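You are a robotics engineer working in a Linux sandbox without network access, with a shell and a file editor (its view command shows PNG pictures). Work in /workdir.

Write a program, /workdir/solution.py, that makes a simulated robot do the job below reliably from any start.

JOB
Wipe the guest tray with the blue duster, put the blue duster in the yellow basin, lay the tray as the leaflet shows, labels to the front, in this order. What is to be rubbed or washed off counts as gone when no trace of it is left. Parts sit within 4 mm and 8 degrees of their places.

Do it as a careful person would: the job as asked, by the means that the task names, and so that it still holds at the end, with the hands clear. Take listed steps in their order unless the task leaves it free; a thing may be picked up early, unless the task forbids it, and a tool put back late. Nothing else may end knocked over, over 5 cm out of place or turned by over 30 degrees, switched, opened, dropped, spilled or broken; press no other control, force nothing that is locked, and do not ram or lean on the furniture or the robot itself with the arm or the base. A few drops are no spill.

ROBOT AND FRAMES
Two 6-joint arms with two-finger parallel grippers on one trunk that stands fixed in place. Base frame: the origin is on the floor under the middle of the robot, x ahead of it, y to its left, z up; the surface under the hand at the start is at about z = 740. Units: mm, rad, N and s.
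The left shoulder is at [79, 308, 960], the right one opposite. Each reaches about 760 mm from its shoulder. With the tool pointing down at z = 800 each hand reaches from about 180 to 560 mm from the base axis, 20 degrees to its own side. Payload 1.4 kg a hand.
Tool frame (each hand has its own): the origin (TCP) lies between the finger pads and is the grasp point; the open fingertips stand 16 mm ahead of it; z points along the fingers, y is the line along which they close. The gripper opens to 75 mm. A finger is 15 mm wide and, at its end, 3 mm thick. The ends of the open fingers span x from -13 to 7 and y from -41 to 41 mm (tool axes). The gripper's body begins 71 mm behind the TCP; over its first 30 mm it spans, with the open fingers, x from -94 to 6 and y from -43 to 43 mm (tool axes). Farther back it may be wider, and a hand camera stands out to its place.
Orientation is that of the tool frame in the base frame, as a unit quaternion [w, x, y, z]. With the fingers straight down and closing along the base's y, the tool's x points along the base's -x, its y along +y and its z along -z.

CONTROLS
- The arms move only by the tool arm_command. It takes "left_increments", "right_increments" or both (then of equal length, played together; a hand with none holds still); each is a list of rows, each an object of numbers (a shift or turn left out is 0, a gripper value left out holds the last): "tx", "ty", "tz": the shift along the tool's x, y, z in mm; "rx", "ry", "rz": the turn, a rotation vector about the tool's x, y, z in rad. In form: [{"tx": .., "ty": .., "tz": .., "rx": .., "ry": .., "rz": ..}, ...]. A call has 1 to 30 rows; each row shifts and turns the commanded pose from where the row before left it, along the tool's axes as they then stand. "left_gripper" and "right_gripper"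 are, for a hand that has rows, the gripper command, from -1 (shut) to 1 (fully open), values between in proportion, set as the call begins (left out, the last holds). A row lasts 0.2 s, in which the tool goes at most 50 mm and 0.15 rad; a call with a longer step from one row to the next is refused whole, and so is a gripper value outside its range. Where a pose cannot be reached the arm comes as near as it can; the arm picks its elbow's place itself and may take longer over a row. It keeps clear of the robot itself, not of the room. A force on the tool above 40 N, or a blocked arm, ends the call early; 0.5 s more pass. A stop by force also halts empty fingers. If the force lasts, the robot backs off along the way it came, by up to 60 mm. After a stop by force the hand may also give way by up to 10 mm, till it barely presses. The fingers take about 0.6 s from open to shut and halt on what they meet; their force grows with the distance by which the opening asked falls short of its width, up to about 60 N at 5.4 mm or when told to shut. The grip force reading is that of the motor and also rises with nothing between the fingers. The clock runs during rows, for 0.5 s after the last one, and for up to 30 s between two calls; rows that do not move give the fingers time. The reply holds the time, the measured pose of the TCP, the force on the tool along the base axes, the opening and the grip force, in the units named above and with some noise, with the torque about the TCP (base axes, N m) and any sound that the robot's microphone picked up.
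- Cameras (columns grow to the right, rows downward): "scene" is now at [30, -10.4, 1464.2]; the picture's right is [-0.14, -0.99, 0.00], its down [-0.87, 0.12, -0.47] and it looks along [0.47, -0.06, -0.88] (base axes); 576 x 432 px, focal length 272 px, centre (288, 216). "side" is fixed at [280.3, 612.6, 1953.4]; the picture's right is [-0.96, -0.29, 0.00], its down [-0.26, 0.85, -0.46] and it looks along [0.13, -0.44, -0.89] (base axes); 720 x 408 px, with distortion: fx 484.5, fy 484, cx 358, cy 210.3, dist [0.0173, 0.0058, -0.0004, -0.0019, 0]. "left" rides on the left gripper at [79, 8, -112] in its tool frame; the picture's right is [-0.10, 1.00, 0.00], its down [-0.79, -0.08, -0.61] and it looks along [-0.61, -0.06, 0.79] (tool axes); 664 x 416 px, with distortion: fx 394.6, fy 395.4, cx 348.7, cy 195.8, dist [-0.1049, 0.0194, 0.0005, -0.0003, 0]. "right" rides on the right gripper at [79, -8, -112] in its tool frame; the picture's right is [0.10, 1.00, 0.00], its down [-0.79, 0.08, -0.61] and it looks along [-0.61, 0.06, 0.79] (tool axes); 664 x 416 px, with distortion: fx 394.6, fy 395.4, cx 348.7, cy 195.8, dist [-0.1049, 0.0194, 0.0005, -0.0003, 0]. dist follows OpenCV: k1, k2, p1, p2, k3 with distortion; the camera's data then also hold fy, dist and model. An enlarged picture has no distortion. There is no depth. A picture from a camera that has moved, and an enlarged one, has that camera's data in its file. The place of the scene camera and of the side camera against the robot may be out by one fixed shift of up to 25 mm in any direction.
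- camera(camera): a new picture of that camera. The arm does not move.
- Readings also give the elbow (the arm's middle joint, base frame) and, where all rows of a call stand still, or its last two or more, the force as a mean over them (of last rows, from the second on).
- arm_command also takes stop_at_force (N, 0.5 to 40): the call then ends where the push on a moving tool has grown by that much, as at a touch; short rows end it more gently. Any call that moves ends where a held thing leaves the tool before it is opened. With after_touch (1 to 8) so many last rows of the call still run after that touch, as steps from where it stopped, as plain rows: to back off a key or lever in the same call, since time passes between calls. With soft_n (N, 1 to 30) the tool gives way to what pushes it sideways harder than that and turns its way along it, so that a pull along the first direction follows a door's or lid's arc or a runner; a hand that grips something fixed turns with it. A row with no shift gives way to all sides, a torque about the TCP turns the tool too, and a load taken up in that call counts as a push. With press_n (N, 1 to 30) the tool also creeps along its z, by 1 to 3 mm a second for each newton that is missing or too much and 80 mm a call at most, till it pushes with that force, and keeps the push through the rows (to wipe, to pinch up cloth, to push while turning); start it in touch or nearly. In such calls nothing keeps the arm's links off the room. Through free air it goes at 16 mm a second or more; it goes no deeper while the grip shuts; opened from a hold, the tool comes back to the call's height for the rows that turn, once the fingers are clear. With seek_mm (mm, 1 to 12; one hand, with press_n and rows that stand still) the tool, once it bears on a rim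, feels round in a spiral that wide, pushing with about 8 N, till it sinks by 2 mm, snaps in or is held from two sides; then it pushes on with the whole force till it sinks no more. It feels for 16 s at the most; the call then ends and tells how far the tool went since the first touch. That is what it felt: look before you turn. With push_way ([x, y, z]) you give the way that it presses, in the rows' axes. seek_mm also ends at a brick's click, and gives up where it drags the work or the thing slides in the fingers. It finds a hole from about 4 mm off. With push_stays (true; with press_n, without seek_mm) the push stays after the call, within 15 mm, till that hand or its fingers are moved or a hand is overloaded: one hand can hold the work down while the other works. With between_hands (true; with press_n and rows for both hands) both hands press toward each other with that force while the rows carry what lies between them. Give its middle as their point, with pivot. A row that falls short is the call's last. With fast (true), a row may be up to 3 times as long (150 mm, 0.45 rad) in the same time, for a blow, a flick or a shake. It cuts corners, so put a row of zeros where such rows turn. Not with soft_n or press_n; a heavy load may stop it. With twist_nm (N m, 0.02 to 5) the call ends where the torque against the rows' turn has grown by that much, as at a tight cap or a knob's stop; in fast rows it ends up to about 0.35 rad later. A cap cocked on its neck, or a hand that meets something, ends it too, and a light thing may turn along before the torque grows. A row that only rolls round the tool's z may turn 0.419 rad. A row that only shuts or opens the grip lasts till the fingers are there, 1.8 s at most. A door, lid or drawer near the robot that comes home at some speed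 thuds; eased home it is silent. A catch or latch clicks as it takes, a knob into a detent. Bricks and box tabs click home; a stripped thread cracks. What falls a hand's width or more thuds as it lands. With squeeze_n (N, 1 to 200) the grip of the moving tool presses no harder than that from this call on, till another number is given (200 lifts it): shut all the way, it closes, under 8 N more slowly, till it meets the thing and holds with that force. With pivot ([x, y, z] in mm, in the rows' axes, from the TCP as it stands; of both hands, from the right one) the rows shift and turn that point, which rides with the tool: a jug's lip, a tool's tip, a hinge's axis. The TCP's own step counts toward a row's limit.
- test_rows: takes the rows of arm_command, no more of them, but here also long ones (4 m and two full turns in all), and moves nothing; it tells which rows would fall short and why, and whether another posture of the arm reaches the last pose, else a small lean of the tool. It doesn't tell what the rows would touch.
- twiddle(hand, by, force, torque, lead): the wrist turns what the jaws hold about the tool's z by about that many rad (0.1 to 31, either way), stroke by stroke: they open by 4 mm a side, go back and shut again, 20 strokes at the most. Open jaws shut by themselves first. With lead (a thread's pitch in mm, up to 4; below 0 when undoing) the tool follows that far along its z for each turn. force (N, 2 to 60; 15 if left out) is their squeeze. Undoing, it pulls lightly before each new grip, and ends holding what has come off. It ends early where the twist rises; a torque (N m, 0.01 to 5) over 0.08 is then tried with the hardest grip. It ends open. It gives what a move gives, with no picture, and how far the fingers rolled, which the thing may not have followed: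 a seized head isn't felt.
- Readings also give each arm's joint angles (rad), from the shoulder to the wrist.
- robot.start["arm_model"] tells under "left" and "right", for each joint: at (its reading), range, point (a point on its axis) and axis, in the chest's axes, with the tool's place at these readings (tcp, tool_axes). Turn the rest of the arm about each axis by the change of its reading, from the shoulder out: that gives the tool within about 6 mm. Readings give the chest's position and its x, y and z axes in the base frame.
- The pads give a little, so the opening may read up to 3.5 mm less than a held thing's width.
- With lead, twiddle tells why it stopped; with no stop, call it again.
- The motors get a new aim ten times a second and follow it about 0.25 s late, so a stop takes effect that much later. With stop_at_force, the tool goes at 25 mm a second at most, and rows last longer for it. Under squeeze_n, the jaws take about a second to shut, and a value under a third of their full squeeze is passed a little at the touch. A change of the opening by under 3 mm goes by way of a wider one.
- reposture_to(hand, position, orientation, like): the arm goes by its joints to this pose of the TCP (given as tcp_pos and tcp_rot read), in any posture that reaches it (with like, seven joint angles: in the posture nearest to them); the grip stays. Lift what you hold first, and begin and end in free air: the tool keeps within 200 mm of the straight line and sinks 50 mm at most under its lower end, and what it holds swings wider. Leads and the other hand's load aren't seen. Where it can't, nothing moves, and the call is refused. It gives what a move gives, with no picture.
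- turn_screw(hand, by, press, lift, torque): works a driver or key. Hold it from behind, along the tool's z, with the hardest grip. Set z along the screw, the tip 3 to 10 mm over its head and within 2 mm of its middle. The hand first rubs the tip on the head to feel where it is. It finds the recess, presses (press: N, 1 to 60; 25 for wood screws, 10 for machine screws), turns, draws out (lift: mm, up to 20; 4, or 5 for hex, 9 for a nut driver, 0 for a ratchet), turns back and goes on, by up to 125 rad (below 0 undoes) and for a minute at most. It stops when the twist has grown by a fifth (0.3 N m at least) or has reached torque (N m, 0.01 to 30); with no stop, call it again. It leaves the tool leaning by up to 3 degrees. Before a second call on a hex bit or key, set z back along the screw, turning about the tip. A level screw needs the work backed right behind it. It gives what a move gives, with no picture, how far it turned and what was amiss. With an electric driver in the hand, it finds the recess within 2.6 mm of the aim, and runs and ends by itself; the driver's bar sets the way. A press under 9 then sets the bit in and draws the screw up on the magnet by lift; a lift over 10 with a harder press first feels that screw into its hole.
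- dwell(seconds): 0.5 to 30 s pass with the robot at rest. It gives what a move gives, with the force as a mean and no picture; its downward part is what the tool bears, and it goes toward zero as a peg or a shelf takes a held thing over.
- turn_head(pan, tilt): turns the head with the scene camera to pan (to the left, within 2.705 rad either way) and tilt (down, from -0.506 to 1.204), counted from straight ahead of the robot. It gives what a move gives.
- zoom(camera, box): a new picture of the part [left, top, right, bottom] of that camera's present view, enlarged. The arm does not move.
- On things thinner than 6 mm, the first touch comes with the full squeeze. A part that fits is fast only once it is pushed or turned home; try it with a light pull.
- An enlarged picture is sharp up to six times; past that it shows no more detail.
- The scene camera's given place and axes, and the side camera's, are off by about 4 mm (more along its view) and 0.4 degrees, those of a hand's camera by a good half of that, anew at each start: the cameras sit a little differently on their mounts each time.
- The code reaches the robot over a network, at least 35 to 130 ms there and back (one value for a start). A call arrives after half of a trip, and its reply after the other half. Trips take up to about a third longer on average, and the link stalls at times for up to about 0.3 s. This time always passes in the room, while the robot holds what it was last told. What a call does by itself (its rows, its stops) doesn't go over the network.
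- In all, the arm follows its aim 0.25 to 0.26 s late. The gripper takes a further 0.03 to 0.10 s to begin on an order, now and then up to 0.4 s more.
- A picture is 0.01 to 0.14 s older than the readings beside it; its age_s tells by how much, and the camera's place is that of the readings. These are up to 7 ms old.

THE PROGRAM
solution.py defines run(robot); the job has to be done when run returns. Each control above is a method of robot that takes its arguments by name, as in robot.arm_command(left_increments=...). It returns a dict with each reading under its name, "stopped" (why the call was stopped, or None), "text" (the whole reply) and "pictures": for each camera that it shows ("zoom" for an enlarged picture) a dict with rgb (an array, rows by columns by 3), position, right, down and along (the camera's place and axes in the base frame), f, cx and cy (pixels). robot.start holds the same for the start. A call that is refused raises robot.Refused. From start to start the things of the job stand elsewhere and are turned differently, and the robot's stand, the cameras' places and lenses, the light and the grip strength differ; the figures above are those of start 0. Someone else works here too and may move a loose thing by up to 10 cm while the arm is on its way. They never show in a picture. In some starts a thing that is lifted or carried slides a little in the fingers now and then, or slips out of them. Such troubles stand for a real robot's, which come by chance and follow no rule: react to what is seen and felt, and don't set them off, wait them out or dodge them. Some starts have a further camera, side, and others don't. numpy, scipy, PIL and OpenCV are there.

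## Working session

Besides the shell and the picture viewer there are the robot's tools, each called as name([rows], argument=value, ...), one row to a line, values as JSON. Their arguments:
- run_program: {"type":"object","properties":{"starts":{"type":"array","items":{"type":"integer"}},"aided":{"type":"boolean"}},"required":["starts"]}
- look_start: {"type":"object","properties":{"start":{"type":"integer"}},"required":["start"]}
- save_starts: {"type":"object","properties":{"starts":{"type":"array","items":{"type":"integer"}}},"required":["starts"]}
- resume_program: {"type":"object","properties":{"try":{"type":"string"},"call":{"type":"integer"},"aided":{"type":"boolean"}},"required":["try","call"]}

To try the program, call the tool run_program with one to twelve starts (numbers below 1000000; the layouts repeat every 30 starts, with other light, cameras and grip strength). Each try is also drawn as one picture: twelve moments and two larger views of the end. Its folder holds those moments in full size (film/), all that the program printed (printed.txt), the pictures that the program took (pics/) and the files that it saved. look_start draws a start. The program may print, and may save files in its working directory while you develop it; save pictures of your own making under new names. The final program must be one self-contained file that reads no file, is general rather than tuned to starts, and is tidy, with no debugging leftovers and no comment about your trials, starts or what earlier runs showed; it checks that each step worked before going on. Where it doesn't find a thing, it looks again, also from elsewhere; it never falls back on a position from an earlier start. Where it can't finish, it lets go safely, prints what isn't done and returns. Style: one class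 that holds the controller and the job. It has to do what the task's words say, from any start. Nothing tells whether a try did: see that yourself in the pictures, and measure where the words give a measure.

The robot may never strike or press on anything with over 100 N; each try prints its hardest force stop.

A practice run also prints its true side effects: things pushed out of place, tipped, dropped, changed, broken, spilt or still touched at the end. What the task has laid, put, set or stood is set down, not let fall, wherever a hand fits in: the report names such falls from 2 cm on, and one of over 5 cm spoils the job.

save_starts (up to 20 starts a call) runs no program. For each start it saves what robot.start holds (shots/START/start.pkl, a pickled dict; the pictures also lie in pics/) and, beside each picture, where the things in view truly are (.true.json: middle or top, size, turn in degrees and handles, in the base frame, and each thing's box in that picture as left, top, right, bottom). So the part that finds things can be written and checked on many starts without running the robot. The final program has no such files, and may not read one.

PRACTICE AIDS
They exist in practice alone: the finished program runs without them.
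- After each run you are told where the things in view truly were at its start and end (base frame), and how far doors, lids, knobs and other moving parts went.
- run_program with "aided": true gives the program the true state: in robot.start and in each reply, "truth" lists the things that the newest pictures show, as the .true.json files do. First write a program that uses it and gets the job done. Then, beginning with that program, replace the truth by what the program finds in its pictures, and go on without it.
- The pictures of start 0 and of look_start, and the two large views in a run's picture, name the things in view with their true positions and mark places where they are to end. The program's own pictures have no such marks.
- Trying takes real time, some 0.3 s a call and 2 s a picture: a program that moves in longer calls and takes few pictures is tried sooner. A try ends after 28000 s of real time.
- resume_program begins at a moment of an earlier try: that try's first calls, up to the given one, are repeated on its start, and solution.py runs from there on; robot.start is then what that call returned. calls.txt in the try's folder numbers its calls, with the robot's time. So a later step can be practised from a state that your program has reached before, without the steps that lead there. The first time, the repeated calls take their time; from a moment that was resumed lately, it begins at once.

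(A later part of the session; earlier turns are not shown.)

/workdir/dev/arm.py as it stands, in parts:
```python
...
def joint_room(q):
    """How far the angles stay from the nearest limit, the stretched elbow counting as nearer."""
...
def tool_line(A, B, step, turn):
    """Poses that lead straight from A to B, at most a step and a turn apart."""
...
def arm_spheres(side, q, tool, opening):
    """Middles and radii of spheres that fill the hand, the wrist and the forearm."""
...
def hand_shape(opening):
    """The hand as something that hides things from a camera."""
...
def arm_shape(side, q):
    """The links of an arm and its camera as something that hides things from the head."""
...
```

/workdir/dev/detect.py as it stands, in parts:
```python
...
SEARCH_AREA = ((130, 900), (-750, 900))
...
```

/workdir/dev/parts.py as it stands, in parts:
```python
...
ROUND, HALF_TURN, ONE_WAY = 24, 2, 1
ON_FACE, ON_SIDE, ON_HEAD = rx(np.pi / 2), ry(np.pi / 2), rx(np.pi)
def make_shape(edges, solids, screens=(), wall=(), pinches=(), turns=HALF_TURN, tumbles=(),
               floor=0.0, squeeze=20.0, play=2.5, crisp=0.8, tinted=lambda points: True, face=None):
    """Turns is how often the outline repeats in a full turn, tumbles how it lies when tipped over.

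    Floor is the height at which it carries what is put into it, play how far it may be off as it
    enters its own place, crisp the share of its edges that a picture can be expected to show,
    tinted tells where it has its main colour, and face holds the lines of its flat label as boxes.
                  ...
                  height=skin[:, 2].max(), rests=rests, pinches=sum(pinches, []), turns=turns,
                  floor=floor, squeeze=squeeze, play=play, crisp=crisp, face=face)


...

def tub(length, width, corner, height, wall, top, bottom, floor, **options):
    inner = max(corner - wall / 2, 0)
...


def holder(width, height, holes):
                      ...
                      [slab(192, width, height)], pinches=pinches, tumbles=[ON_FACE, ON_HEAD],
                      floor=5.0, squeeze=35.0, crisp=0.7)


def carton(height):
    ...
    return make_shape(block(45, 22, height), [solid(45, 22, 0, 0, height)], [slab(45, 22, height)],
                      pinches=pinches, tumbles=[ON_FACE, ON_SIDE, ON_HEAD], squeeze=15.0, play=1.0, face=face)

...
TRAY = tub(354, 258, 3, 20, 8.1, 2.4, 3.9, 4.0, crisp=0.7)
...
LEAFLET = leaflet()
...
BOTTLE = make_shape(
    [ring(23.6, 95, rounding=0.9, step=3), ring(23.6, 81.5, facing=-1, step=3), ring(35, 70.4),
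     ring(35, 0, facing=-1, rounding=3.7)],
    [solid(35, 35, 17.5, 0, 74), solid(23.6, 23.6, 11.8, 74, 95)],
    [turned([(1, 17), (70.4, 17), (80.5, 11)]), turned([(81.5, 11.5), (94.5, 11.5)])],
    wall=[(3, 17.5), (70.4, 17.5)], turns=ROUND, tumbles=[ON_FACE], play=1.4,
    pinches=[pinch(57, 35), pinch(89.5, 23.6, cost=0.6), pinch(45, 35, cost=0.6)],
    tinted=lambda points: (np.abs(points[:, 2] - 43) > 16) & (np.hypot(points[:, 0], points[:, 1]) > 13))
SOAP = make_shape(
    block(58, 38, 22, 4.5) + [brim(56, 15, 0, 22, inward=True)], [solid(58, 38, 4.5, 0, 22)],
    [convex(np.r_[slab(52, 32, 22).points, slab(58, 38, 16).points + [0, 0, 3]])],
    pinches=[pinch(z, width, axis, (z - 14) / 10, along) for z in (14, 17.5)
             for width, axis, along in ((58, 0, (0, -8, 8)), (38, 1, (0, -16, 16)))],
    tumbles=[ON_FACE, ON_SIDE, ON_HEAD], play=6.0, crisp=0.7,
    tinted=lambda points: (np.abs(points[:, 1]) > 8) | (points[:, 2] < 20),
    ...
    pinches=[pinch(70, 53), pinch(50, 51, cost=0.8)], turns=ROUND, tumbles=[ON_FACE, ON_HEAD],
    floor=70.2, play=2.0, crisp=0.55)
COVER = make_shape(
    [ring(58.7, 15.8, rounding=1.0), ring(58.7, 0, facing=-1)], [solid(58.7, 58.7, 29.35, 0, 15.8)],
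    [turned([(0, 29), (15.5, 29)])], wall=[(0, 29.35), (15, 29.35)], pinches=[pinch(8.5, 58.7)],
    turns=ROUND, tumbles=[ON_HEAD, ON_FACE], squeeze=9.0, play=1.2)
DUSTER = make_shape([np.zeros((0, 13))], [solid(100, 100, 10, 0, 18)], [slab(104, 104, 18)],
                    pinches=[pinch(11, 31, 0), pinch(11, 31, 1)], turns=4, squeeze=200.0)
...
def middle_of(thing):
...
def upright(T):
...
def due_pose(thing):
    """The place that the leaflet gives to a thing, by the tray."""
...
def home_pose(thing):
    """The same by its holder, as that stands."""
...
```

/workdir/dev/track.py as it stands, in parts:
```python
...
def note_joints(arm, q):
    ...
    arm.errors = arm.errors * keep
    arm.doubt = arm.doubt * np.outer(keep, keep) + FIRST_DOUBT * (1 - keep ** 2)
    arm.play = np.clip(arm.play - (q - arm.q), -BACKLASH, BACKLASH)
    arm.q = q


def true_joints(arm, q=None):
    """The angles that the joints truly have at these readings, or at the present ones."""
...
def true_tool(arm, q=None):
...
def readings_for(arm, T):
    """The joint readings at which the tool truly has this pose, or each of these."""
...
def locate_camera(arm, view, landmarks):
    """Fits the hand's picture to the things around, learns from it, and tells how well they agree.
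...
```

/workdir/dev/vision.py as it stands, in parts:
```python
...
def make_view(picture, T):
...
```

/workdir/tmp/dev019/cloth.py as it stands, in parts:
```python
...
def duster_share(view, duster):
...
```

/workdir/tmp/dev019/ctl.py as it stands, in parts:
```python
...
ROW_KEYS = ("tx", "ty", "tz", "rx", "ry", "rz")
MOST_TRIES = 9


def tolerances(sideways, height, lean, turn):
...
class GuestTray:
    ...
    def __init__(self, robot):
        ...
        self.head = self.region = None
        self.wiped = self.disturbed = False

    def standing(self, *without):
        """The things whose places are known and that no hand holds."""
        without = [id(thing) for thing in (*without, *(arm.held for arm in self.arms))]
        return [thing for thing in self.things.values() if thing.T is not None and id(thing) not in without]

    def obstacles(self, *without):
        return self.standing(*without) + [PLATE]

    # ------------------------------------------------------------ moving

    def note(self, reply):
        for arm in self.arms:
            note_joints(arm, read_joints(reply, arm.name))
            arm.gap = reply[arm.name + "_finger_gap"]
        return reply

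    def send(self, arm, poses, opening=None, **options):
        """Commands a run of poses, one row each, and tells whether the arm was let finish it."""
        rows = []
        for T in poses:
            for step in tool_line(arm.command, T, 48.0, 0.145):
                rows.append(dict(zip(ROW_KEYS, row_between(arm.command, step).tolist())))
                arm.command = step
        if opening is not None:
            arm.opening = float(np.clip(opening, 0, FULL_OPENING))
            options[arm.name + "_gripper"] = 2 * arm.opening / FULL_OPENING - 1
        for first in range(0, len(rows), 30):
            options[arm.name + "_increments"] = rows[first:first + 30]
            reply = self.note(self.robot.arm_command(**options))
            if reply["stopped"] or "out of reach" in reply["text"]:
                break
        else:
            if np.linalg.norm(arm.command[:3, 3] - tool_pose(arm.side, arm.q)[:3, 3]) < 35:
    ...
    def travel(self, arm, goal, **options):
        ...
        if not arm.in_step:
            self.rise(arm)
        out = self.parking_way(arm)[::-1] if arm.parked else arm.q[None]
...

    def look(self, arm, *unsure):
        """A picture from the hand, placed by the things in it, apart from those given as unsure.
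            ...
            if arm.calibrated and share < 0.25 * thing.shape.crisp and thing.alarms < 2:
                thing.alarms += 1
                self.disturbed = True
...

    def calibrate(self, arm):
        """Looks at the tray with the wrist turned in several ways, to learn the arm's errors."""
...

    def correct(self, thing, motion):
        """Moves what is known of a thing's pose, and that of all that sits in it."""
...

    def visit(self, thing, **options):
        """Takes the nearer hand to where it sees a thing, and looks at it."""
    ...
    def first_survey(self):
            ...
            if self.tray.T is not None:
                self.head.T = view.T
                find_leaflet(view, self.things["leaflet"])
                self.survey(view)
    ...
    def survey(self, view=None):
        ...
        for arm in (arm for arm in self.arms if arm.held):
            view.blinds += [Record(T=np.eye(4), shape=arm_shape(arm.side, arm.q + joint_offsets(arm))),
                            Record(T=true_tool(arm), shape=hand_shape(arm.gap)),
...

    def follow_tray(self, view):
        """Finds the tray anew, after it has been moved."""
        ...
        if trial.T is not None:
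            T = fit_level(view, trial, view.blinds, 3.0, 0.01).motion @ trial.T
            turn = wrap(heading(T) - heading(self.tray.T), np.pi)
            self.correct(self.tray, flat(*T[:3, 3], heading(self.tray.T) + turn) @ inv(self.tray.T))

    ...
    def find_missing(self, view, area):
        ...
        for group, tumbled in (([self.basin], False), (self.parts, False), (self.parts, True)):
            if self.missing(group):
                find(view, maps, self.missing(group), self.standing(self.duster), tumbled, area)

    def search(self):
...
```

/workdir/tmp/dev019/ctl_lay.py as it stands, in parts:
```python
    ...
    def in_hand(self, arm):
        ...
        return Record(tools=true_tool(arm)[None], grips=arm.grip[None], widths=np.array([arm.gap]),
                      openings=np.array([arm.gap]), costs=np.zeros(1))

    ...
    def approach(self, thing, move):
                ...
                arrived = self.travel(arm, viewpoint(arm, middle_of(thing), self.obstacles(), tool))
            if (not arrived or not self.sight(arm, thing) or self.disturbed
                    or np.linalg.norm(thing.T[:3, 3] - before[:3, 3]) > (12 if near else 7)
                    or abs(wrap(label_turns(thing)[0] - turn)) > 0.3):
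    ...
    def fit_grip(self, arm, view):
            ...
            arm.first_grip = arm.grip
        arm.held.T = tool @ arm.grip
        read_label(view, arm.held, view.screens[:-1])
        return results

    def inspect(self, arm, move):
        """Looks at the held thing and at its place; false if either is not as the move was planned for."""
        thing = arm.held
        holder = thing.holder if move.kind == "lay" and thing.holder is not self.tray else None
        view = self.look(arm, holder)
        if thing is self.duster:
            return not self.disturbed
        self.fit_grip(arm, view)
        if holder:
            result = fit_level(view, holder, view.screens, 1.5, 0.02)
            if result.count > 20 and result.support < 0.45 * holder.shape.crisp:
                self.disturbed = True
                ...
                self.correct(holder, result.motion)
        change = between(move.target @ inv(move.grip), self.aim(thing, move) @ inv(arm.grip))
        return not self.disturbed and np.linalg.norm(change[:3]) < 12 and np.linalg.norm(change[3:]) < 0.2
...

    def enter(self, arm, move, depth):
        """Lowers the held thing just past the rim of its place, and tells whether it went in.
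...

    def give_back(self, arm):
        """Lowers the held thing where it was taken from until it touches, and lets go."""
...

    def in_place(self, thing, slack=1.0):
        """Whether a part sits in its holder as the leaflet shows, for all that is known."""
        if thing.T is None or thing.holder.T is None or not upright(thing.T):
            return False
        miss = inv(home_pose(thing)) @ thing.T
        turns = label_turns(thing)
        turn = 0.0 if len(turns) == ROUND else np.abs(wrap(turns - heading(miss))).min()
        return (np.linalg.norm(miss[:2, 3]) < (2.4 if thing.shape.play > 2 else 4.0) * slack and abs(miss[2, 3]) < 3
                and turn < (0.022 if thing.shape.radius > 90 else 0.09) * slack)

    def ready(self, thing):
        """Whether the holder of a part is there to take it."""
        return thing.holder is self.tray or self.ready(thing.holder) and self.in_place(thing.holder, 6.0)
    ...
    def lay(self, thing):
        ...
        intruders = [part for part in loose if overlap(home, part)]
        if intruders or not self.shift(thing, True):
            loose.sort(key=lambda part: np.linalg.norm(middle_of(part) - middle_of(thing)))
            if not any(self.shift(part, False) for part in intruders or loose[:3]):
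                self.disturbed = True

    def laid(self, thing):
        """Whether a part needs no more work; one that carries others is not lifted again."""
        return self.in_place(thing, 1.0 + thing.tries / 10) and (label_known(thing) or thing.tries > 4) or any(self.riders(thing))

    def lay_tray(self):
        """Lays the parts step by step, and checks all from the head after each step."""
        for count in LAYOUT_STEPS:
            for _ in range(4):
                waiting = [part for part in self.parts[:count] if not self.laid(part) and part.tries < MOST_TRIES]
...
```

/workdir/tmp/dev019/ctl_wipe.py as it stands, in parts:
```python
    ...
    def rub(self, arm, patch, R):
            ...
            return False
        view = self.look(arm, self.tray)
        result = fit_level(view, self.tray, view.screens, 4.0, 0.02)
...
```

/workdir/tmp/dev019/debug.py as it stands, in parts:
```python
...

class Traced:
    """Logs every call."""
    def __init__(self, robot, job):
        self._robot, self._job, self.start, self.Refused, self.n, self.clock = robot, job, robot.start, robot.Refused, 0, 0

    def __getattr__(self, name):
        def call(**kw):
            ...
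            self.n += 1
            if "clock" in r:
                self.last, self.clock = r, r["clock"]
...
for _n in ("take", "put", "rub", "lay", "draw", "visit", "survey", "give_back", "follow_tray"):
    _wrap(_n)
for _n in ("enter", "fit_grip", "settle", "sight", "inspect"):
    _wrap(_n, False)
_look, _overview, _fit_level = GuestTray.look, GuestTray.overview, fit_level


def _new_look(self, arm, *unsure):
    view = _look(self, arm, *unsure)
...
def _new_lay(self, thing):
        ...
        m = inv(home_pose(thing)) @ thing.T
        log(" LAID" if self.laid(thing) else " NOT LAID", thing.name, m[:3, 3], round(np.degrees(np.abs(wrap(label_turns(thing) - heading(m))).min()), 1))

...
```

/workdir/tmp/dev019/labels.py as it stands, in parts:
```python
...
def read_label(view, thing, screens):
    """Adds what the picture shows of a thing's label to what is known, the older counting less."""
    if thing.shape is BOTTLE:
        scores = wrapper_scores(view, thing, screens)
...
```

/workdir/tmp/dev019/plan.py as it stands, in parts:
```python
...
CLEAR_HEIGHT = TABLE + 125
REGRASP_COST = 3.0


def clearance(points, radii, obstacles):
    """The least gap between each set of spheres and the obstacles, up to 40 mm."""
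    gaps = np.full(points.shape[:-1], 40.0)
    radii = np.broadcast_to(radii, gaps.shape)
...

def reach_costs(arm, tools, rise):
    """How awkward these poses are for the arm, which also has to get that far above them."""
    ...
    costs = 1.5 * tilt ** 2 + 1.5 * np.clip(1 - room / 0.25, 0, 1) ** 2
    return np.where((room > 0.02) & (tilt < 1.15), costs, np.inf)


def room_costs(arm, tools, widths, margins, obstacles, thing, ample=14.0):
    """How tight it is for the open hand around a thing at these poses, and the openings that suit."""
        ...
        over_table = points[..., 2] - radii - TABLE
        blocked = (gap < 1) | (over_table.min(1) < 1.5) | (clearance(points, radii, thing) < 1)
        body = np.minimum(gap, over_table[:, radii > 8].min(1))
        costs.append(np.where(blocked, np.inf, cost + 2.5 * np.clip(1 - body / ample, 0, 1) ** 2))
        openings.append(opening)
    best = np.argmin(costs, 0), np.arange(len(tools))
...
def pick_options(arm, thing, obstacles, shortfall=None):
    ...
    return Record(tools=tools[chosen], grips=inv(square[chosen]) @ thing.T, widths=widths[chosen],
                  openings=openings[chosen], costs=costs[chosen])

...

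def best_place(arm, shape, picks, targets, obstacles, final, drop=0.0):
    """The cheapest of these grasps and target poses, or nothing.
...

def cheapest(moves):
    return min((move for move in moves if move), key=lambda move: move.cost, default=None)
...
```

```bash
cd /workdir; python3 - <<'E'
def edit(p,*pairs):
    s=open(p).read()
    for a,b in pairs:
        if isinstance(a,tuple):
            i=s.index(a[0]); j=s.index(a[1],i) if a[1] else len(s); s=s[:i]+b+s[j:]
        else:
            assert a in s,(p,a); s=s.replace(a,b)
    open(p,'w').write(s)
open('tmp/ed.py','w').write('''def edit(p,*pairs):
    s=open(p).read()
    for a,b in pairs:
        if isinstance(a,tuple):
            i=s.index(a[0]); j=s.index(a[1],i) if a[1] else len(s); s=s[:i]+b+s[j:]
        else:
            assert a in s,(p,a); s=s.replace(a,b)
    open(p,'w').write(s)
''')
edit('dev/parts.py',
 ('''floor=0.0, squeeze=20.0, play=2.5, crisp=0.8,''','''floor=0.0, squeeze=20.0, lead=None, crisp=0.8,'''),
 ('''    Floor is the height at which it carries what is put into it, play how far it may be off as it
    enters its own place, crisp the share''','''    Floor is the height at which it carries what is put into it, lead how it enters its own place
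    if that fits closely, crisp the share'''),
 ('squeeze=squeeze, play=play,','squeeze=squeeze, lead=lead,'),
 ('def tub(','''def leading(corner, lean, play, over=False):
    """A thing goes into, or over, its place leaning towards one corner, with that much play there."""
    way = np.sign(corner) if corner[0] != corner[1] else unit(np.array(corner))
    return Record(corner=np.r_[corner, 0], lean=np.r_[lean, 0], way=np.r_[-way if over else way, 0], play=play)


def tub('''),
 ('squeeze=15.0, play=1.0, face=face)','squeeze=15.0, face=face,\n                      lead=leading((22.5, 11), (0.12, 0.17), 1.0))'),
 ('tumbles=[ON_FACE], play=1.4,','tumbles=[ON_FACE],\n    lead=leading((10, 10), (0.13, 0.13), 1.0),'),
 ('play=6.0, crisp=0.7','crisp=0.7'),
 ('floor=70.2, play=2.0, crisp=0.55','floor=70.2, lead=leading((16, 16), (0.08, 0.08), 2.0), crisp=0.55'),
 ('squeeze=9.0, play=1.2','squeeze=9.0, lead=leading((20, 20), (0.14, 0.14), 1.2, over=True)'),
)
edit('dev/plan.py',
 ('REGRASP_COST = 3.0\n','''REGRASP_COST = 3.0

# The way of a thing's leading corner into a close-fitting place: how far it is short of its side of
# the place, the share of the play that it takes up there, its depth, and the share of the lean.
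ENTRY = ((5, 0, -5, 1), (3, 0, 0, 1), (0, 0.8, 4.5, 1), (0, 0.8, 9, 0.9), (0, 0.8, 13, 0.4), (0, 0, 17, 0))
'''),
 ('def reach_costs(arm, tools, rise):','def reach_costs(arm, tools, rise, least=0.02):'),
 ('(room > 0.02) & (tilt < 1.15)','(room > least) & (tilt < 1.17 - least)'),
 ('obstacles, thing, ample=14.0):','obstacles, thing, ample=14.0, least=1.0):'),
 ('blocked = (gap < 1) | (over_table.min(1) < 1.5) | (clearance(points, radii, thing) < 1)','blocked = (gap < least) | (over_table.min(1) < least + 0.5) | (clearance(points, radii, thing) < 1)'),
 ('''        costs.append(np.where(blocked, np.inf, cost + 2.5 * np.clip(1 - body / ample, 0, 1) ** 2))
''','''        cost = cost + 2.0 * np.clip(1 - body / ample, 0, 1) ** 2 + 0.7 * np.maximum(4 - body, 0)
        costs.append(np.where(blocked, np.inf, cost))
'''),
 ('openings=openings[chosen], costs=costs[chosen])','openings=openings[chosen], costs=costs[chosen], leeway=0.0)'),
 (('def best_place','def cheapest'),'''def best_place(arm, shape, picks, targets, obstacles, final):
    """The cheapest of these grasps and target poses, or nothing; a grasp once taken gets more leeway.

    A final place needs a good view. Where the fingers have no room, the thing is let go a little above.
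    """
    drops = np.array([2.5, 5.5, 8.5, 11.5] if final and (shape is SOAP or picks.leeway) else [2.5 * final])
    pick, target, drop = (k.ravel() for k in np.indices((len(picks.costs), len(targets), len(drops))))
    tools = shifted(targets[target] @ inv(picks.grips)[pick], drops[drop, None] * UP)
    grazing = np.clip(0.55 + tools[:, 2, :3] @ LENS_AXIS, 0, 1)
    costs = picks.costs[pick] + (5 if final else 1) * grazing + drop * (1.5 if shape.lead else 0.4)
    costs += reach_costs(arm, tools, rise_over(targets[0], shape, obstacles) + 35, 0.03 - 0.04 * picks.leeway)
    order = np.argsort(costs)[:np.isfinite(costs).sum()]
    best = None
    for batch in np.array_split(order, len(order) // 120 + 1)[:16]:
        if not len(batch) or best and best.cost < costs[batch[0]] + 0.3:
            break
        tight, openings = room_costs(arm, tools[batch], picks.widths[pick[batch]], ((20, 0), (12, 0.2), (6, 0.6)),
                                     obstacles, [], least=1.5 - 3 * picks.leeway)
        k = np.argmin(costs[batch] + tight)
        if costs[batch[k]] + tight[k] < (best.cost if best else np.inf):
            best = move_with(arm, picks, pick[batch[k]], cost=costs[batch[k]] + tight[k], release=openings[k],
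                             target=targets[target[batch[k]]], drop=drops[drop[batch[k]]],
                             kind="lay" if final else "set aside")
    return best


def entry(lead, side, depth):
    """The poses, counted from its seat, that take a thing into a place of this depth by one side."""
    corner, way, lean = lead.corner * side[:3], lead.way * side[:3], lead.lean * side[:3] * side[3]
    return np.array([twist(np.r_[(taken * lead.play - short) * side[3] * way + max(depth - deep, 2.5) * UP,
                                 share * np.cross(UP, lean)], corner) for short, taken, deep, share in ENTRY])


def entries(arm, target, depth, obstacles):
    """The entries that the arm can make with what it holds, the easiest first."""
    found = []
    for side in ((x, y, 0, scale) for x in (-1, 1) for y in (-1, 1) for scale in (1, 0.6, 0.1)):
        poses = entry(arm.held.shape.lead, np.array(side), depth)
        tools = target @ poses @ inv(arm.grip)
        cost = reach_costs(arm, tools, 0.0, -0.03).max() + 6 * (1 - side[3])
        if np.isfinite(cost):
            gap = clearance(*arm_spheres(arm.side, readings_for(arm, tools), tools, arm.gap), obstacles).min()
            found.append((cost + max(6 - gap, 0) / 2, poses))
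    return [poses for _, poses in sorted(found, key=lambda option: option[0])]


'''),
)
edit('dev/labels.py',
 ('''    """Adds what the picture shows of a thing's label to what is known, the older counting less."""
''','''    """Adds what the picture shows of a thing's label to what is known, the older counting less."""
'''),
)
edit('dev/ctl.py',
 (('    def look(self','    def calibrate'),'''    def look(self, arm, sought=None):
        """A picture from the hand. It is placed by the things in it, and corrects their poses in turn.

        Its clarity tells, by name, how well each thing in view showed. If one is plainly not there,
        the table counts as disturbed until the next survey.
        """
        rows, columns = self.robot.start["pictures"][arm.name]["rgb"].shape[:2]
        view = make_view(self.robot.zoom(camera=arm.name, box=[0, 0, columns, rows])["pictures"]["zoom"], None)
        view.blinds.append(Record(T=true_tool(arm), shape=hand_shape(arm.gap)))
        view.screens, view.clarity = self.standing() + view.blinds, {}
        if arm.held is not None:
            view.screens.append(Record(T=true_tool(arm) @ arm.grip, shape=arm.held.shape))
        landmarks = self.standing(self.duster)
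        view.agreement = locate_camera(arm, view, landmarks)
        for thing, own in zip(landmarks, view.agreement.each):
            outlook = view.T[:3, 3] - middle_of(thing)
            if own.count > 20 and (thing is sought or outlook[2] > 0.3 * np.linalg.norm(outlook)):
                view.clarity[thing.name] = self.update(view, thing, own, own.count > 45 or thing is sought)
                if view.clarity[thing.name] < 0.25 and own.count > 45 and arm.calibrated and thing.alarms < 2:
                    thing.alarms += thing is not sought
                    self.disturbed = True
        return view

    def update(self, view, thing, own, prominent):
        """Takes over a thing's own fit, or else tries a wider one; tells how clearly the thing showed."""
        clarity = own.support / thing.shape.crisp
        if thing is self.tray or not view.agreement.placed and clarity > 0.55:
            return clarity
        if clarity > 0.55:
            self.correct(thing, own.T @ inv(thing.T), max(own.doubt, 0.6))
        elif prominent and (view.agreement.placed or view.agreement.count < 2 * own.count):
            wider = fit_level(view, thing, view.screens, 7.0)
            if wider.count > 0.7 * own.count and wider.support > 0.75 * thing.shape.crisp:
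                self.correct(thing, wider.motion, 2.5)
                return wider.support / thing.shape.crisp
        return clarity

'''),
 (('    def correct(self','    def visit'),'''    def correct(self, thing, motion, doubt):
        """Moves what is known of a thing's pose, and that of all that sits in it."""
        for rider in self.riders(thing):
            self.correct(rider, motion, max(rider.doubt, doubt))
        thing.T, thing.doubt = motion @ thing.T, TRAY_DOUBT if thing is self.tray else doubt

    def unsettle(self, thing, doubt=2.0):
        """Notes that a thing, and all that sits in it, may have been moved a little."""
        if thing is not self.tray and thing.T is not None:
            self.correct(thing, np.eye(4), max(thing.doubt, doubt))

    def read(self, view, thing, screens):
        """Reads a thing's label; among its neighbours in the stand, a bottle is read only if need be."""
        if not (thing.shape is BOTTLE and self.in_place(thing, 3.0) and label_known(thing)):
            read_label(view, thing, screens)

    def sight(self, arm, thing, doubt=3.0):
        """Looks at a standing thing from the hand; if it is in view but does not show, forgets its pose."""
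        self.unsettle(thing, doubt)
        view = self.look(arm, thing)
        clarity = duster_share(view, thing) if thing is self.duster else view.clarity.get(thing.name)
        if clarity is not None and clarity < 0.5:
            thing.missed_at.append(middle_of(thing))
            forget(thing)
        elif clarity is not None:
            self.read(view, thing, view.screens)
        return thing.T is not None

'''),
 ('MOST_TRIES = 9\n','MOST_TRIES = 9\nTRAY_DOUBT = 0.3\n'),
 ('                self.head.T = view.T\n','                self.head.T, self.tray.doubt = view.T, TRAY_DOUBT\n'),
 ('arm_shape(arm.side, arm.q + joint_offsets(arm))','arm_shape(arm.side, true_joints(arm))'),
 (('        self.disturbed = False\n        for thing in self.standing(self.duster):','    def follow_tray'),'''        self.disturbed = False
        for thing in self.standing(self.duster):
            self.check(view, thing)
        for part in self.missing(self.parts):
            trial = part.tries and part.holder.T is not None and Record(shape=part.shape, T=home_pose(part))
            result = trial and fit_level(view, trial, self.standing() + view.blinds, 1.5)
            if result and result.count > 25 and result.support > 0.75 * part.shape.crisp:
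                part.T, part.doubt = result.motion @ trial.T, 2.5
        self.find_missing(view, SEARCH_AREA)
        if not any(arm.held is self.duster for arm in self.arms):
            self.duster.T = find_duster(view, self.standing())
        return view

    def check(self, view, thing):
        """Compares a thing's pose with the head's picture, which is less exact than one from a hand."""
        screens = self.standing() + view.blinds
        result = fit_level(view, thing, screens, 2.5)
        if result.count < 25:
            return
        if result.support > 0.55 * thing.shape.crisp:
            self.read(Record(**{**vars(view), "T": inv(result.motion) @ view.T}), thing, screens)
            moved = np.linalg.norm(result.step[:3]) + abs(result.step[5]) * thing.shape.radius / 2
            if moved > (1.2 if thing is self.tray else 4.0):
                self.correct(thing, result.motion, 2.5)
            elif moved > 2.0:
                self.unsettle(thing)
        elif thing is self.tray:
            self.follow_tray(view)
        elif thing.shape is LEAFLET:
            find_leaflet(view, thing)
        else:
            forget(thing)

'''),
 ('fit_level(view, trial, view.blinds, 3.0, 0.01)','fit_level(view, trial, view.blinds, 3.0)'),
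 ('heading(self.tray.T) + turn) @ inv(self.tray.T))','heading(self.tray.T) + turn) @ inv(self.tray.T), 2.5)'),
 ('''            if self.missing(group):
                find(view, maps, self.missing(group), self.standing(self.duster), tumbled, area)
''','''            sought = self.missing(group)
            if sought:
                find(view, maps, sought, self.standing(self.duster), tumbled, area)
            for thing in (thing for thing in sought if thing.T is not None):
                read_label(view, thing, self.standing() + view.blinds)
'''),
)
edit('dev/ctl_wipe.py',
 (('        view = self.look(arm, self.tray)','            self.rise(arm)'),'''        doubt = arm.doubt
        view = self.look(arm)
        if view.clarity.get("tray", 1.0) < 0.6 or np.linalg.norm(view.agreement.step[:3]) > 6:
'''.replace('        doubt = arm.doubt\n','')),
)
edit('dev/ctl_lay.py',
 ('costs=np.zeros(1))','costs=np.zeros(1), leeway=1.0)'),
 ('''            if (not arrived or not self.sight(arm, thing) or self.disturbed
''','''            if (not arrived or not self.sight(arm, thing, 1.5 if near else 3.0) or self.disturbed
                    or move.kind != "fetch" and self.laid(thing)
'''.replace('move.kind != "fetch" and ','thing.holder and ')),
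 ('''        arm.held.T = tool @ arm.grip
        read_label(view, arm.held, view.screens[:-1])
        return results
''','''        arm.held.T = tool @ arm.grip
        return results
'''),
 (('    def inspect(','        change = between'),'''    def inspect(self, arm, move):
        """Looks at the held thing and at its place; false if either is not as the move was planned for."""
        thing = arm.held
        holder = thing.holder if move.kind == "lay" else None
        if holder:
            self.unsettle(holder, 1.5)
        view = self.look(arm, holder)
        if thing is self.duster:
            return not self.disturbed
        self.fit_grip(arm, view)
'''),
 (('    def enter(','    def give_back'),'''    def height(self, arm, move):
        """How far the held thing is above its seat."""
        return (true_tool(arm) @ arm.grip - self.aim(arm.held, move))[2, 3]

    def enter(self, arm, move, poses):
        """Leads the held thing into its close-fitting place along these poses, which count from its seat."""
        def tools():
            return self.aim(arm.held, move) @ poses @ inv(arm.grip)

        self.line(arm, tools()[0])
        if not self.inspect(arm, move):
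            return False
        self.settle(arm, tools()[0], arm.grip[:3, 3], tolerances(1.5, 1.5, 0.04, 0.025), 3)
        path = np.vstack([tool_line(a, b, 4.0, 0.04) for a, b in zip(tools(), tools()[1:])])
        self.follow(arm, [reachable_part(arm, path)], 30.0, free=False)
        return True

    def insert(self, arm, move, depth):
        """Takes the held thing past the rim of its place, by another corner each time that it catches."""
        options = entries(arm, self.aim(arm.held, move), depth, self.obstacles())
        for poses in (options * 2)[:4]:
            if not self.enter(arm, move, poses) or not self.still_holds(arm):
                return False
            if self.height(arm, move) < depth - 6.5:
                return True
            self.line(arm, shifted(true_tool(arm), (depth + 10 - self.height(arm, move)) * UP), free=False)
        return False

    def line_up(self, arm, move):
        """Holds the thing just above its seat, where nothing drags on it, and brings it to its place.

        If it fits closely in a holder that has slid on the tray, it draws that back.
        """
        thing = arm.held
        weights = tolerances(1.2, 2.0, 0.03, 0.1 if thing.shape.turns == ROUND else 1 / thing.shape.radius)
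        for step in range(6):
            target = self.aim(thing, move)
            astray = (due_pose(thing) - target)[:3, 3] * [1, 1, 0] * (thing.shape is not COVER)
            draws = thing.shape.lead and np.linalg.norm(astray) > 1.7 and 0 < step < 5
            aside = astray + unit(astray) * thing.shape.lead.play if draws else astray / 2 * (step > 0 or not thing.shape.lead)
            tool = shifted(target, aside + move.drop * UP) @ inv(arm.grip)
            if step == 0:
                self.line(arm, tool, 70.0, free=not thing.shape.lead)
            elif self.settle(arm, tool, arm.grip[:3, 3], weights, 3) == 0 or step == 5 or step > 1 and not draws:
                break
            if not self.still_holds(arm) or not self.inspect(arm, move):
                return False
        return self.height(arm, move) < move.drop + 4 and upright(true_tool(arm) @ arm.grip)

    def put(self, move):
        """Carries the held thing to the move's target and sets it down; false if that did not come about."""
        arm, thing = move.arm, move.arm.held
        depth = rise_over(move.target, thing.shape, self.obstacles(self.tray))
        miss = between(true_tool(arm) @ arm.grip, move.target)
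        if move.kind == "lay" and np.linalg.norm(miss[:3]) < 9 and np.linalg.norm(miss[3:]) < 0.3:
            done = self.line_up(arm, move)
        else:
            q = readings_for(arm, move.target @ inv(arm.grip))
            done = (joint_room(q) > -0.03 and self.travel(arm, ascent(arm, q, underside(arm, q) + depth + 22)[-1])
                    and self.still_holds(arm) and self.inspect(arm, move))
            if done and move.kind == "lay":
                done = (not thing.shape.lead or self.insert(arm, move, depth)) and self.line_up(arm, move)
            elif done:
                height = 3.0 if thing is self.duster else -1.0
                self.line(arm, shifted(move.target, height * UP) @ inv(arm.grip), 45.0, free=False)
        if self.still_holds(arm) and done:
            self.let_go(arm, self.aim(thing, move), move.release)
        return done

    def let_go(self, arm, T, opening):
        """Opens the hand, lifts it off the thing that now stands at about T, and looks whether it does."""
        thing = arm.held
        aside = (true_tool(arm) @ arm.grip - T)[:3, 3] * [1, 1, 0]
        self.set_fingers(arm, opening)
        arm.held, thing.T = None, shifted(T, aside * (np.linalg.norm(aside) < 8))
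        if thing.holder:
            self.unsettle(thing.holder)
        top = apply(T, thing.shape.skin[:, :3])[:, 2].max()
        self.rise(arm, underside(arm, arm.q) + top + 28 - true_tool(arm)[2, 3])
        self.sight(arm, thing, 2.0)

'''),
 (('    def in_place','    def ready'),'''    def in_place(self, thing, slack=1.0):
        """Whether a part sits in its holder, and on the tray, as the leaflet shows, for all that is known."""
        if thing.T is None or thing.holder.T is None or not upright(thing.T):
            return False
        miss = inv(home_pose(thing)) @ thing.T
        astray = np.linalg.norm((thing.T - due_pose(thing))[:2, 3]) if thing.shape is not COVER else 0.0
        turns = label_turns(thing)
        turn = 0.0 if len(turns) == ROUND else np.abs(wrap(turns - heading(miss))).min()
        return (max(np.linalg.norm(miss[:2, 3]) - (1 if thing.shape.lead else 0), astray) < 2.7 * slack
                and abs(miss[2, 3]) < 3 and turn < (0.03 if thing.shape.radius > 90 else 0.09) * slack)

'''),
 ('''        if intruders or not self.shift(thing, True):
            loose.sort(key=lambda part: np.linalg.norm(middle_of(part) - middle_of(thing)))
            if not any(self.shift(part, False) for part in intruders or loose[:3]):
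                self.disturbed = True
''','''        if intruders or not self.shift(thing, True):
            if not any(self.shift(part, False) for part in intruders or self.hindrances(thing, loose)):
                self.visit(thing)

    def hindrances(self, thing, loose):
        """Those loose parts, next to a thing or to its place, without which it could be moved."""
        ends = np.array([middle_of(thing), home_pose(thing)[:3, 3]])
        near = sorted(loose, key=lambda part: np.linalg.norm(ends - middle_of(part), axis=1).min() - part.shape.radius)
        for group in [[part] for part in near[:3]] + [near[:4]]:
            if plan_move(self.arms, thing, self.targets(thing), self.obstacles(thing, *group), self.region):
                return group
        return []
'''),
)
edit('dev/debug.py',
 ('''            if "clock" in r:''','''            if r.get("truth"):
                self.truth = {**(getattr(self, "truth", {}) if kw.get("camera") == "scene" and self.scene else {}), **{t["name"]: t for t in (r["truth"]["things"] if isinstance(r["truth"], dict) else r["truth"])}}
            self.scene = kw.get("camera") == "scene"
            if _limit and self.clock > _limit:
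                raise Late()
            if "clock" in r:'''),
 ('class Traced:','''class Late(BaseException):
    pass


_limit = 1500
_work = GuestTray.work


def _new_work(self):
    global _limit
    try:
        _work(self)
    except Late:
        print("LATE")
    _limit = 0


GuestTray.work = _new_work


class Traced:'''),
 ('robot.Refused, 0, 0\n','robot.Refused, 0, 0\n        self.truth, self.scene = {}, False\n'),
 ('for _n in ("enter", "fit_grip", "settle", "sight", "inspect"):','for _n in ("insert", "line_up", "fit_grip", "settle", "sight", "inspect", "hindrances"):'),
 ('    _wrap(_n)\n','    _wrap(_n)\n_wrap("enter")\n'),
 (('def _new_look','GuestTray.look, GuestTray'),'''def _new_look(self, arm, sought=None):
    before = {t.name: t.T for t in self.standing()}
    view = _look(self, arm, sought)
    f = keep(view, arm.name + "_" + (arm.held.name if arm.held else sought.name if sought else ""), self.things, tool=true_tool(arm), gap=arm.gap,
             held=arm.held and arm.held.name, grip=arm.grip, truth=self.robot.truth, q=arm.q, clarity=view.clarity, doubts={n: t.doubt for n, t in self.things.items()})
    _last[0] = f
    notes = [f"{n}:{c:.2f}{(self.things[n].T - before[n])[:2, 3]}" for n, c in view.clarity.items()
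             if c < 0.55 or sought and n == sought.name or np.linalg.norm((self.things[n].T - before[n])[:2, 3]) > 1.5]
    log("  look", f, _fmt(view.agreement), "" if view.agreement.placed else "UNPLACED", *notes, "DISTURBED" * self.disturbed)
    return view


_last = [None]
_fit_grip = GuestTray.fit_grip


def _new_fit_grip(self, arm, view):
    r = _fit_grip(self, arm, view)
    m = _pickle.load(open(_last[0] + ".pkl", "rb"))
    m["grip"] = arm.grip
    _pickle.dump(m, open(_last[0] + ".pkl", "wb"))
    return r


GuestTray.fit_grip = _new_fit_grip


def _new_overview(self, points=None):
    view = _overview(self, points)
    log("  overview", keep(view, "scene", self.things, truth=self.robot.truth))
    return view


def fit_level(view, thing, screens, shift):
    r = _fit_level(view, thing, screens, shift)
    if hasattr(thing, "name") and (view.f < 600 or r.support < 0.6 * thing.shape.crisp or np.linalg.norm(r.step[:3]) > 2):
        log("   fit", thing.name, _fmt(r))
    return r


'''),
 ('m[:3, 3], round(','m[:3, 3], "due", (thing.T - due_pose(thing))[:2, 3], round('),
)
E
grep -n "play\b" dev/*.py | grep -v "arm.play" | cut -c1-150; cat tmp/mock.py | head -70; cat tmp/nowipe.py
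```

```text
dev/ctl_lay.py:138:            aside = astray + unit(astray) * thing.shape.lead.play if draws else astray / 2 * (step > 0 or not thing.shape.lead)
dev/parts.py:35:def leading(corner, lean, play, over=False):
dev/parts.py:36:    """A thing goes into, or over, its place leaning towards one corner, with that much play there."""
dev/parts.py:38:    return Record(corner=np.r_[corner, 0], lean=np.r_[lean, 0], way=np.r_[-way if over else way, 0], play=play)
dev/plan.py:13:# the place, the share of the play that it takes up there, its depth, and the share of the lean.
dev/plan.py:149:    return np.array([twist(np.r_[(taken * lead.play - short) * side[3] * way + max(depth - deep, 2.5) * UP,
dev/track.py:19:                  play=np.zeros(6), errors=FIRST_ERRORS.copy(), doubt=FIRST_DOUBT.copy(),
# control-flow fuzz: perfect kinematics, faked vision with random failures
import sys,os,pickle,random,traceback,time
os.makedirs('/tmp/mock',exist_ok=True); os.chdir('/tmp/mock')
src=open('/workdir/solution.py').read()
src=src[:src.index('# ---- development only')]
s=int(sys.argv[1]); P=float(sys.argv[2]); random.seed(s)
G={}; exec(compile(src,'solution.py','exec'),G); globals().update({k:v for k,v in G.items() if not k.startswith('__')})
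start=pickle.load(open(f'/workdir/shots/{s}/start.pkl','rb'))
Tc,TR=pickle.load(open(f'/workdir/tmp/w{s}.pkl','rb')); TR={n:t for n,(t,i) in TR.items()}
class Robot:
    class Refused(Exception): pass
    def __init__(s): s.start=start; s.q={n:read_joints(start,n) for n in SIDES}; s.cmd={n:tool_pose(SIDES[n],s.q[n]) for n in SIDES}; s.gap={n:75. for n in SIDES}; s.t=0
    def reply(s,stopped=None):
        r=dict(stopped=stopped,text='',clock=s.t)
        for n,k in SIDES.items():
            q=s.q[n]; r[n+'_joint angles']=[-k*q[0],q[1],0,q[2],q[3],np.pi/2-k*q[4],-k*q[5]]; r[n+'_tcp_pos']=tool_pose(k,q)[:3,3]; r[n+'_finger_gap']=s.gap[n]
        return r
    def go(s,n):
        q=solve_joints(SIDES[n],s.cmd[n])
        if np.isfinite(q).all(): s.q[n]=np.clip(s.q[n],q-FRICTION-SAG,q+FRICTION-SAG)
    def arm_command(s,**k):
        for n in SIDES:
            if n+'_gripper' in k:
                s.gap[n]=(k[n+'_gripper']+1)*37.5
                if s.gap[n]==0 and random.random()>P: s.gap[n]=cur[0]
            assert len(k.get(n+'_increments',[]))<=30
            for r in k.get(n+'_increments',[]):
                v=np.array([r[x] for x in ROW_KEYS]); assert np.isfinite(v).all() and np.linalg.norm(v[:3])<=50 and np.linalg.norm(v[3:])<=0.15
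                s.cmd[n]=s.cmd[n]@pose(rot(v[3:]),v[:3]); s.go(n); s.t+=0.2
                if random.random()<P/150:
                    if random.random()<0.5: s.gap[n]=0.
                    return s.reply('stop')
        s.t+=0.7; return s.reply()
    def reposture_to(s,hand,position,orientation):
        if random.random()<P: raise s.Refused('no')
        w,x,y,z=orientation; s.cmd[hand]=pose(Rotation.from_quat([x,y,z,w]).as_matrix(),position); s.go(hand); return s.reply()
    def turn_head(s,**k): pass
    def camera(s,camera): return dict(pictures={camera:start['pictures'][camera]})
    def zoom(s,camera,box): return dict(pictures=dict(zoom={**start['pictures'][camera]}))
cur=[0]
_take=GuestTray.take
def take(self,t,m): cur[0]=10. if t is self.duster else m.width; return _take(self,t,m)
GuestTray.take=take
_lg=GuestTray.let_go
def let_go(self,arm,T,o): TR[arm.held.name]=T; _lg(self,arm,T,o)
GuestTray.let_go=let_go
def fit(view,things,*a):
    bad=random.random()<P/3
    return Record(step=np.zeros(6),information=np.zeros((6,6)),support=0.1 if bad else 0.9,count=300,shares=[0.05 if random.random()<P/40 else 0.9 for t in things],motion=np.eye(4))
def find(view,maps,missing,known,*a):
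    for t in missing:
        if random.random()>P and TR.get(t.name) is not None:
            t.T=TR[t.name]
            if t.tries and random.random()<P*2 and t.T[2,3]<741: t.T=flat(*t.T[:2,3],TABLE,random.random()*6)@random.choice(t.shape.rests)
def find_tray(v,m,t): t.T=TR['tray']; v.T=Tc
def find_leaflet(v,t): t.T=TR['leaflet']
TR['duster']=TR['basin']@flat(0,0,4)
def read_label(v,t,s):
    if t.label is not None and random.random()<0.6: t.label=t.label*0; t.label[0,len(t.name)%2 if t.shape is not BOTTLE else 17*len(t.name)%180]=20
G.update(fit=fit,find=find,find_tray=find_tray,find_leaflet=find_leaflet,read_label=read_label,find_duster=lambda v,k:None if random.random()<P else TR['duster'],
  duster_share=lambda *a:random.random()>P,find_marks=lambda *a:np.zeros((0,3)),colour_maps=lambda *a:1)
GuestTray.overview=lambda self,p=None: make_view(start['pictures']['scene'],self.head.T)
_f=GuestTray.finish
def fin(self): _f(self); print(s,'t',round(self.robot.t),'cpu',round(time.process_time()),''.join(str(p.tries) for p in self.parts),end=' ')
GuestTray.finish=fin
try: G['run'](Robot())
except Exception: print(s,traceback.format_exc()[-900:])


GuestTray.wipe = lambda self: True
```

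```bash
cd /workdir; python3 - <<'E'
exec(open('tmp/ed.py').read())
edit('dev/ctl.py',('thing.alarms += thing is not sought','thing.alarms += 1'))
edit('dev/ctl_wipe.py',('view.clarity.get("tray", 1.0) < 0.6','view.clarity.get("tray", 1.0) < 0.4'))
edit('dev/ctl_lay.py',
('holder = thing.holder if move.kind == "lay" else None','holder = thing.holder if move.kind == "lay" and thing.holder is not self.tray else None'),
('''        aside = (true_tool(arm) @ arm.grip - T)[:3, 3] * [1, 1, 0]
''','''        miss = between(T, true_tool(arm) @ arm.grip) * [1, 1, 0, 0, 0, 1]
'''),
('shifted(T, aside * (np.linalg.norm(aside) < 8))','twist(miss * (np.linalg.norm(miss) < 8), T[:3, 3]) @ T'),
('0.1 if thing.shape.turns == ROUND else 1 / thing.shape.radius)','0.1 if thing.shape.turns == ROUND and thing.label is None else 1 / thing.shape.radius)'),
)
E
cat > tmp/cov.py <<'E'
from views import *
for s in sys.argv[1:]:
    R={}
    for f in sorted(glob.glob(f'/workdir/runs/019_start{s}/v*.jpg'))[-90:]:
        m=pickle.load(open(f[:-3]+'pkl','rb'))
        names=[n for n in ('back cover','front cover') if m['things'][n] is not None and m['things'][n][2,3]>800 and m.get('held')!=n]
        if not names or m['f']>600: continue
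        v,W,m,st=load_view(f); L=[t for t in st if t.shape not in (LEAFLET,) and t.shape is not DUSTER and t.shape is not COVER] if 0 else [t for t in st if not any(t.shape is x for x in (LEAFLET,DUSTER,COVER))]
        for t in L: t.doubt=0.3 if t.shape is TRAY else 1.5
        r=fit(v,L,v.screens,v.T[:3,3]+220*v.T[:3,2],spread(2,2,2,.006,.006,.006),True); v.T=inv(r.motion)@v.T
        for t,o in zip(L,r.each): t.T=o.T
        if r.count<200: continue
        for n in names:
            t=W[n]; q=fit(v,[t],v.screens,middle_of(t),spread(3,3,4,.03,.03,1e-4)); T=q.motion@t.T
            if q.count>50 and q.support>0.55: R.setdefault(n,[]).append(np.r_[(T-t.holder.T)[:3,3],np.degrees(np.arccos(T[2,2])),q.support])
    print(s,[(n,len(x),np.median(x,0).round(1).tolist()) for n,x in R.items()])
E
tmp/both.sh cov.py 0 1 2 3 4 5 6 7 8 9 10 12
```

```text
0 [('back cover', 1, [0.3, 0.7, 74.6, 0.4, 0.8])]
1 [('front cover', 3, [0.1, 2.3, 75.3, 0.6, 0.7])]
2 [('front cover', 3, [0.9, 3.7, 75.0, 0.2, 0.8])]
3 [('back cover', 1, [-0.6, -0.9, 73.5, 0.8, 0.7]), ('front cover', 2, [-0.4, 0.9, 74.5, 0.2, 0.9])]
4 [('back cover', 1, [-0.5, -0.5, 73.7, 0.2, 0.7]), ('front cover', 2, [-1.4, -0.3, 74.2, 0.5, 0.8])]
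5 []
6 [('front cover', 1, [-1.2, 0.0, 74.1, 0.5, 0.8])]
7 [('back cover', 8, [-0.8, 0.2, 74.0, 0.2, 0.8]), ('front cover', 1, [-0.9, -0.6, 74.3, 0.3, 0.8])]
8 [('back cover', 1, [0.5, 0.1, 75.2, 0.3, 0.7]), ('front cover', 1, [0.6, 0.1, 74.0, 0.4, 0.8])]
9 [('back cover', 3, [0.0, 1.5, 73.7, 0.3, 0.7]), ('front cover', 1, [0.4, -0.7, 74.0, 0.4, 0.9])]
10 [('back cover', 2, [-1.7, -0.3, 74.3, 0.6, 0.7])]
12 [('back cover', 4, [-1.5, 0.7, 74.0, 0.3, 0.8]), ('front cover', 2, [1.2, -0.1, 74.4, 0.5, 0.7])]
```

```bash
cd /workdir; python3 - <<'E'
exec(open('tmp/ed.py').read())
edit('dev/parts.py',('floor=70.2','floor=74.2'))
edit('dev/ctl_lay.py',
('self.height(arm, move) < depth - 6.5','self.height(arm, move) < max(depth - 8, 7)'),
('and upright(true_tool(arm) @ arm.grip)','and (true_tool(arm) @ arm.grip)[2, 2] > 0.994'))
edit('tmp/mock.py',
('def fit(view,things,*a):','def fit(view,things,*a,**k):'),
('shares=[0.05 if random.random()<P/40 else 0.9 for t in things]','each=[Record(T=t.T,doubt=1.,count=100,support=0.05 if random.random()<P/40 else 0.9) for t in things]'),
("TR={n:t for n,(t,i) in TR.items()}","TR={n:t for n,(t,i) in TR.items()}"))
E
./build.sh dev/debug.py tmp/nowipe.py; (for s in 1 3 5; do python3 tmp/mock.py $s 0; done > /tmp/o0.txt 2>&1 &  for s in 2 4; do python3 tmp/mock.py $s 0.08; done > /tmp/o1.txt 2>&1; wait); cat /tmp/o0.txt /tmp/o1.txt
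```

```text
2736 solution.py
1 ^^^^^^^^^^^^^^^^^^^^^^^^^^^^^^^^^^^^^^^^^^^^^^^^^^^^^^^^^^^^^^^^^^^
  File "solution.py", line 1860, in settle
    miss = weights @ np.r_[apply(goal, point) - at, between(tool, goal)[3:]]
                                                    ~~~~~~~^^^^^^^^^^^^
  File "solution.py", line 77, in between
    return np.r_[B[:3, 3] - A[:3, 3], rotvec(B[:3, :3] @ A[:3, :3].T)]
                                      ~~~~~~^^^^^^^^^^^^^^^^^^^^^^^^^
  File "solution.py", line 21, in rotvec
    return Rotation.from_matrix(R).as_rotvec()
           ~~~~~~~~~~~~~~~~~~~~^^^
  File "scipy/spatial/transform/_rotation.pyx", line 1143, in scipy.spatial.transform._rotation.Rotation.from_matrix
ValueError: Non-positive determinant (left-handed or null coordinate frame) in rotation matrix 0: [[ 1.16985643  0.12669029 -0.044668  ]
 [ 0.12643036  0.02589606  0.10520522]
 [-0.04468666  0.10519811  0.99379978]].

3 ift(thing, True):
                        ~~~~~~~~~~^^^^^^^^^^^^^
  File "solution.py", line 2437, in shift
    move = plan_move(self.arms, thing, self.targets(thing), self.obstacles(thing), self.region, ready)
  File "solution.py", line 1580, in plan_move
    options = [(arm, pick_options(arm, thing, obstacles, shortfall)) for arm in arms]
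                     ~~~~~~~~~~~~^^^^^^^^^^^^^^^^^^^^^^^^^^^^^^^^^^
  File "solution.py", line 1440, in pick_options
    tools, square, widths, costs = strained(arm, tools, widths, costs, shortfall)
                                   ~~~~~~~~^^^^^^^^^^^^^^^^^^^^^^^^^^^^^^^^^^^^^^
  File "solution.py", line 1391, in strained
    chosen = rng.choice(len(tools), 40000, p=promise / promise.sum())
  File "numpy/random/_generator.pyx", line 864, in numpy.random._generator.Generator.choice
ValueError: a must be a positive integer unless no samples are taken

solution.py:1917: RuntimeWarning: overflow encountered in matmul
  self.correct(thing, own.T @ inv(thing.T), max(own.doubt, 0.6))
solution.py:1951: RuntimeWarning: invalid value encountered in matmul
  thing.T, thing.doubt = motion @ thing.T, TRAY_DOUBT if thing is self.tray else doubt
solution.py:62: RuntimeWarning: invalid value encountered in matmul
  return points @ np.swapaxes(T[..., :3, :3], -1, -2) + origin
solution.py:2400: RuntimeWarning: invalid value encountered in matmul
  miss = inv(home_pose(thing)) @ thing.T
solution.py:184: RuntimeWarning: invalid value encountered in matmul
  local = apply(inv(T @ body.frame), points)
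5 ift(thing, True):
                        ~~~~~~~~~~^^^^^^^^^^^^^
  File "solution.py", line 2437, in shift
    move = plan_move(self.arms, thing, self.targets(thing), self.obstacles(thing), self.region, ready)
  File "solution.py", line 1580, in plan_move
    options = [(arm, pick_options(arm, thing, obstacles, shortfall)) for arm in arms]
                     ~~~~~~~~~~~~^^^^^^^^^^^^^^^^^^^^^^^^^^^^^^^^^^
  File "solution.py", line 1440, in pick_options
    tools, square, widths, costs = strained(arm, tools, widths, costs, shortfall)
                                   ~~~~~~~~^^^^^^^^^^^^^^^^^^^^^^^^^^^^^^^^^^^^^^
  File "solution.py", line 1391, in strained
    chosen = rng.choice(len(tools), 40000, p=promise / promise.sum())
  File "numpy/random/_generator.pyx", line 864, in numpy.random._generator.Generator.choice
ValueError: a must be a positive integer unless no samples are taken

2 m, tool_line(true_tool(arm), T, 8.0, 0.05))], speed, **options)
                                                 ~~~~~~~~~^^^^^^^^^^^^^^^^^^^^^^^^^^^^^^
  File "solution.py", line 1170, in tool_line
    move = between(A, B)
  File "solution.py", line 77, in between
    return np.r_[B[:3, 3] - A[:3, 3], rotvec(B[:3, :3] @ A[:3, :3].T)]
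                                      ~~~~~~^^^^^^^^^^^^^^^^^^^^^^^^^
  File "solution.py", line 21, in rotvec
    return Rotation.from_matrix(R).as_rotvec()
           ~~~~~~~~~~~~~~~~~~~~^^^
  File "scipy/spatial/transform/_rotation.pyx", line 1143, in scipy.spatial.transform._rotation.Rotation.from_matrix
ValueError: Non-positive determinant (left-handed or null coordinate frame) in rotation matrix 0: [[ 2.34970884e+11 -3.71129712e+11  7.74588131e+11]
 [-2.34970884e+11  3.71129712e+11 -7.74588131e+11]
 [-6.71561240e+05  1.06071079e+06 -2.21381754e+06]].

4 ift(thing, True):
                        ~~~~~~~~~~^^^^^^^^^^^^^
  File "solution.py", line 2437, in shift
    move = plan_move(self.arms, thing, self.targets(thing), self.obstacles(thing), self.region, ready)
  File "solution.py", line 1580, in plan_move
    options = [(arm, pick_options(arm, thing, obstacles, shortfall)) for arm in arms]
                     ~~~~~~~~~~~~^^^^^^^^^^^^^^^^^^^^^^^^^^^^^^^^^^
  File "solution.py", line 1440, in pick_options
    tools, square, widths, costs = strained(arm, tools, widths, costs, shortfall)
                                   ~~~~~~~~^^^^^^^^^^^^^^^^^^^^^^^^^^^^^^^^^^^^^^
  File "solution.py", line 1391, in strained
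    chosen = rng.choice(len(tools), 40000, p=promise / promise.sum())
  File "numpy/random/_generator.pyx", line 864, in numpy.random._generator.Generator.choice
ValueError: a must be a positive integer unless no samples are taken
```

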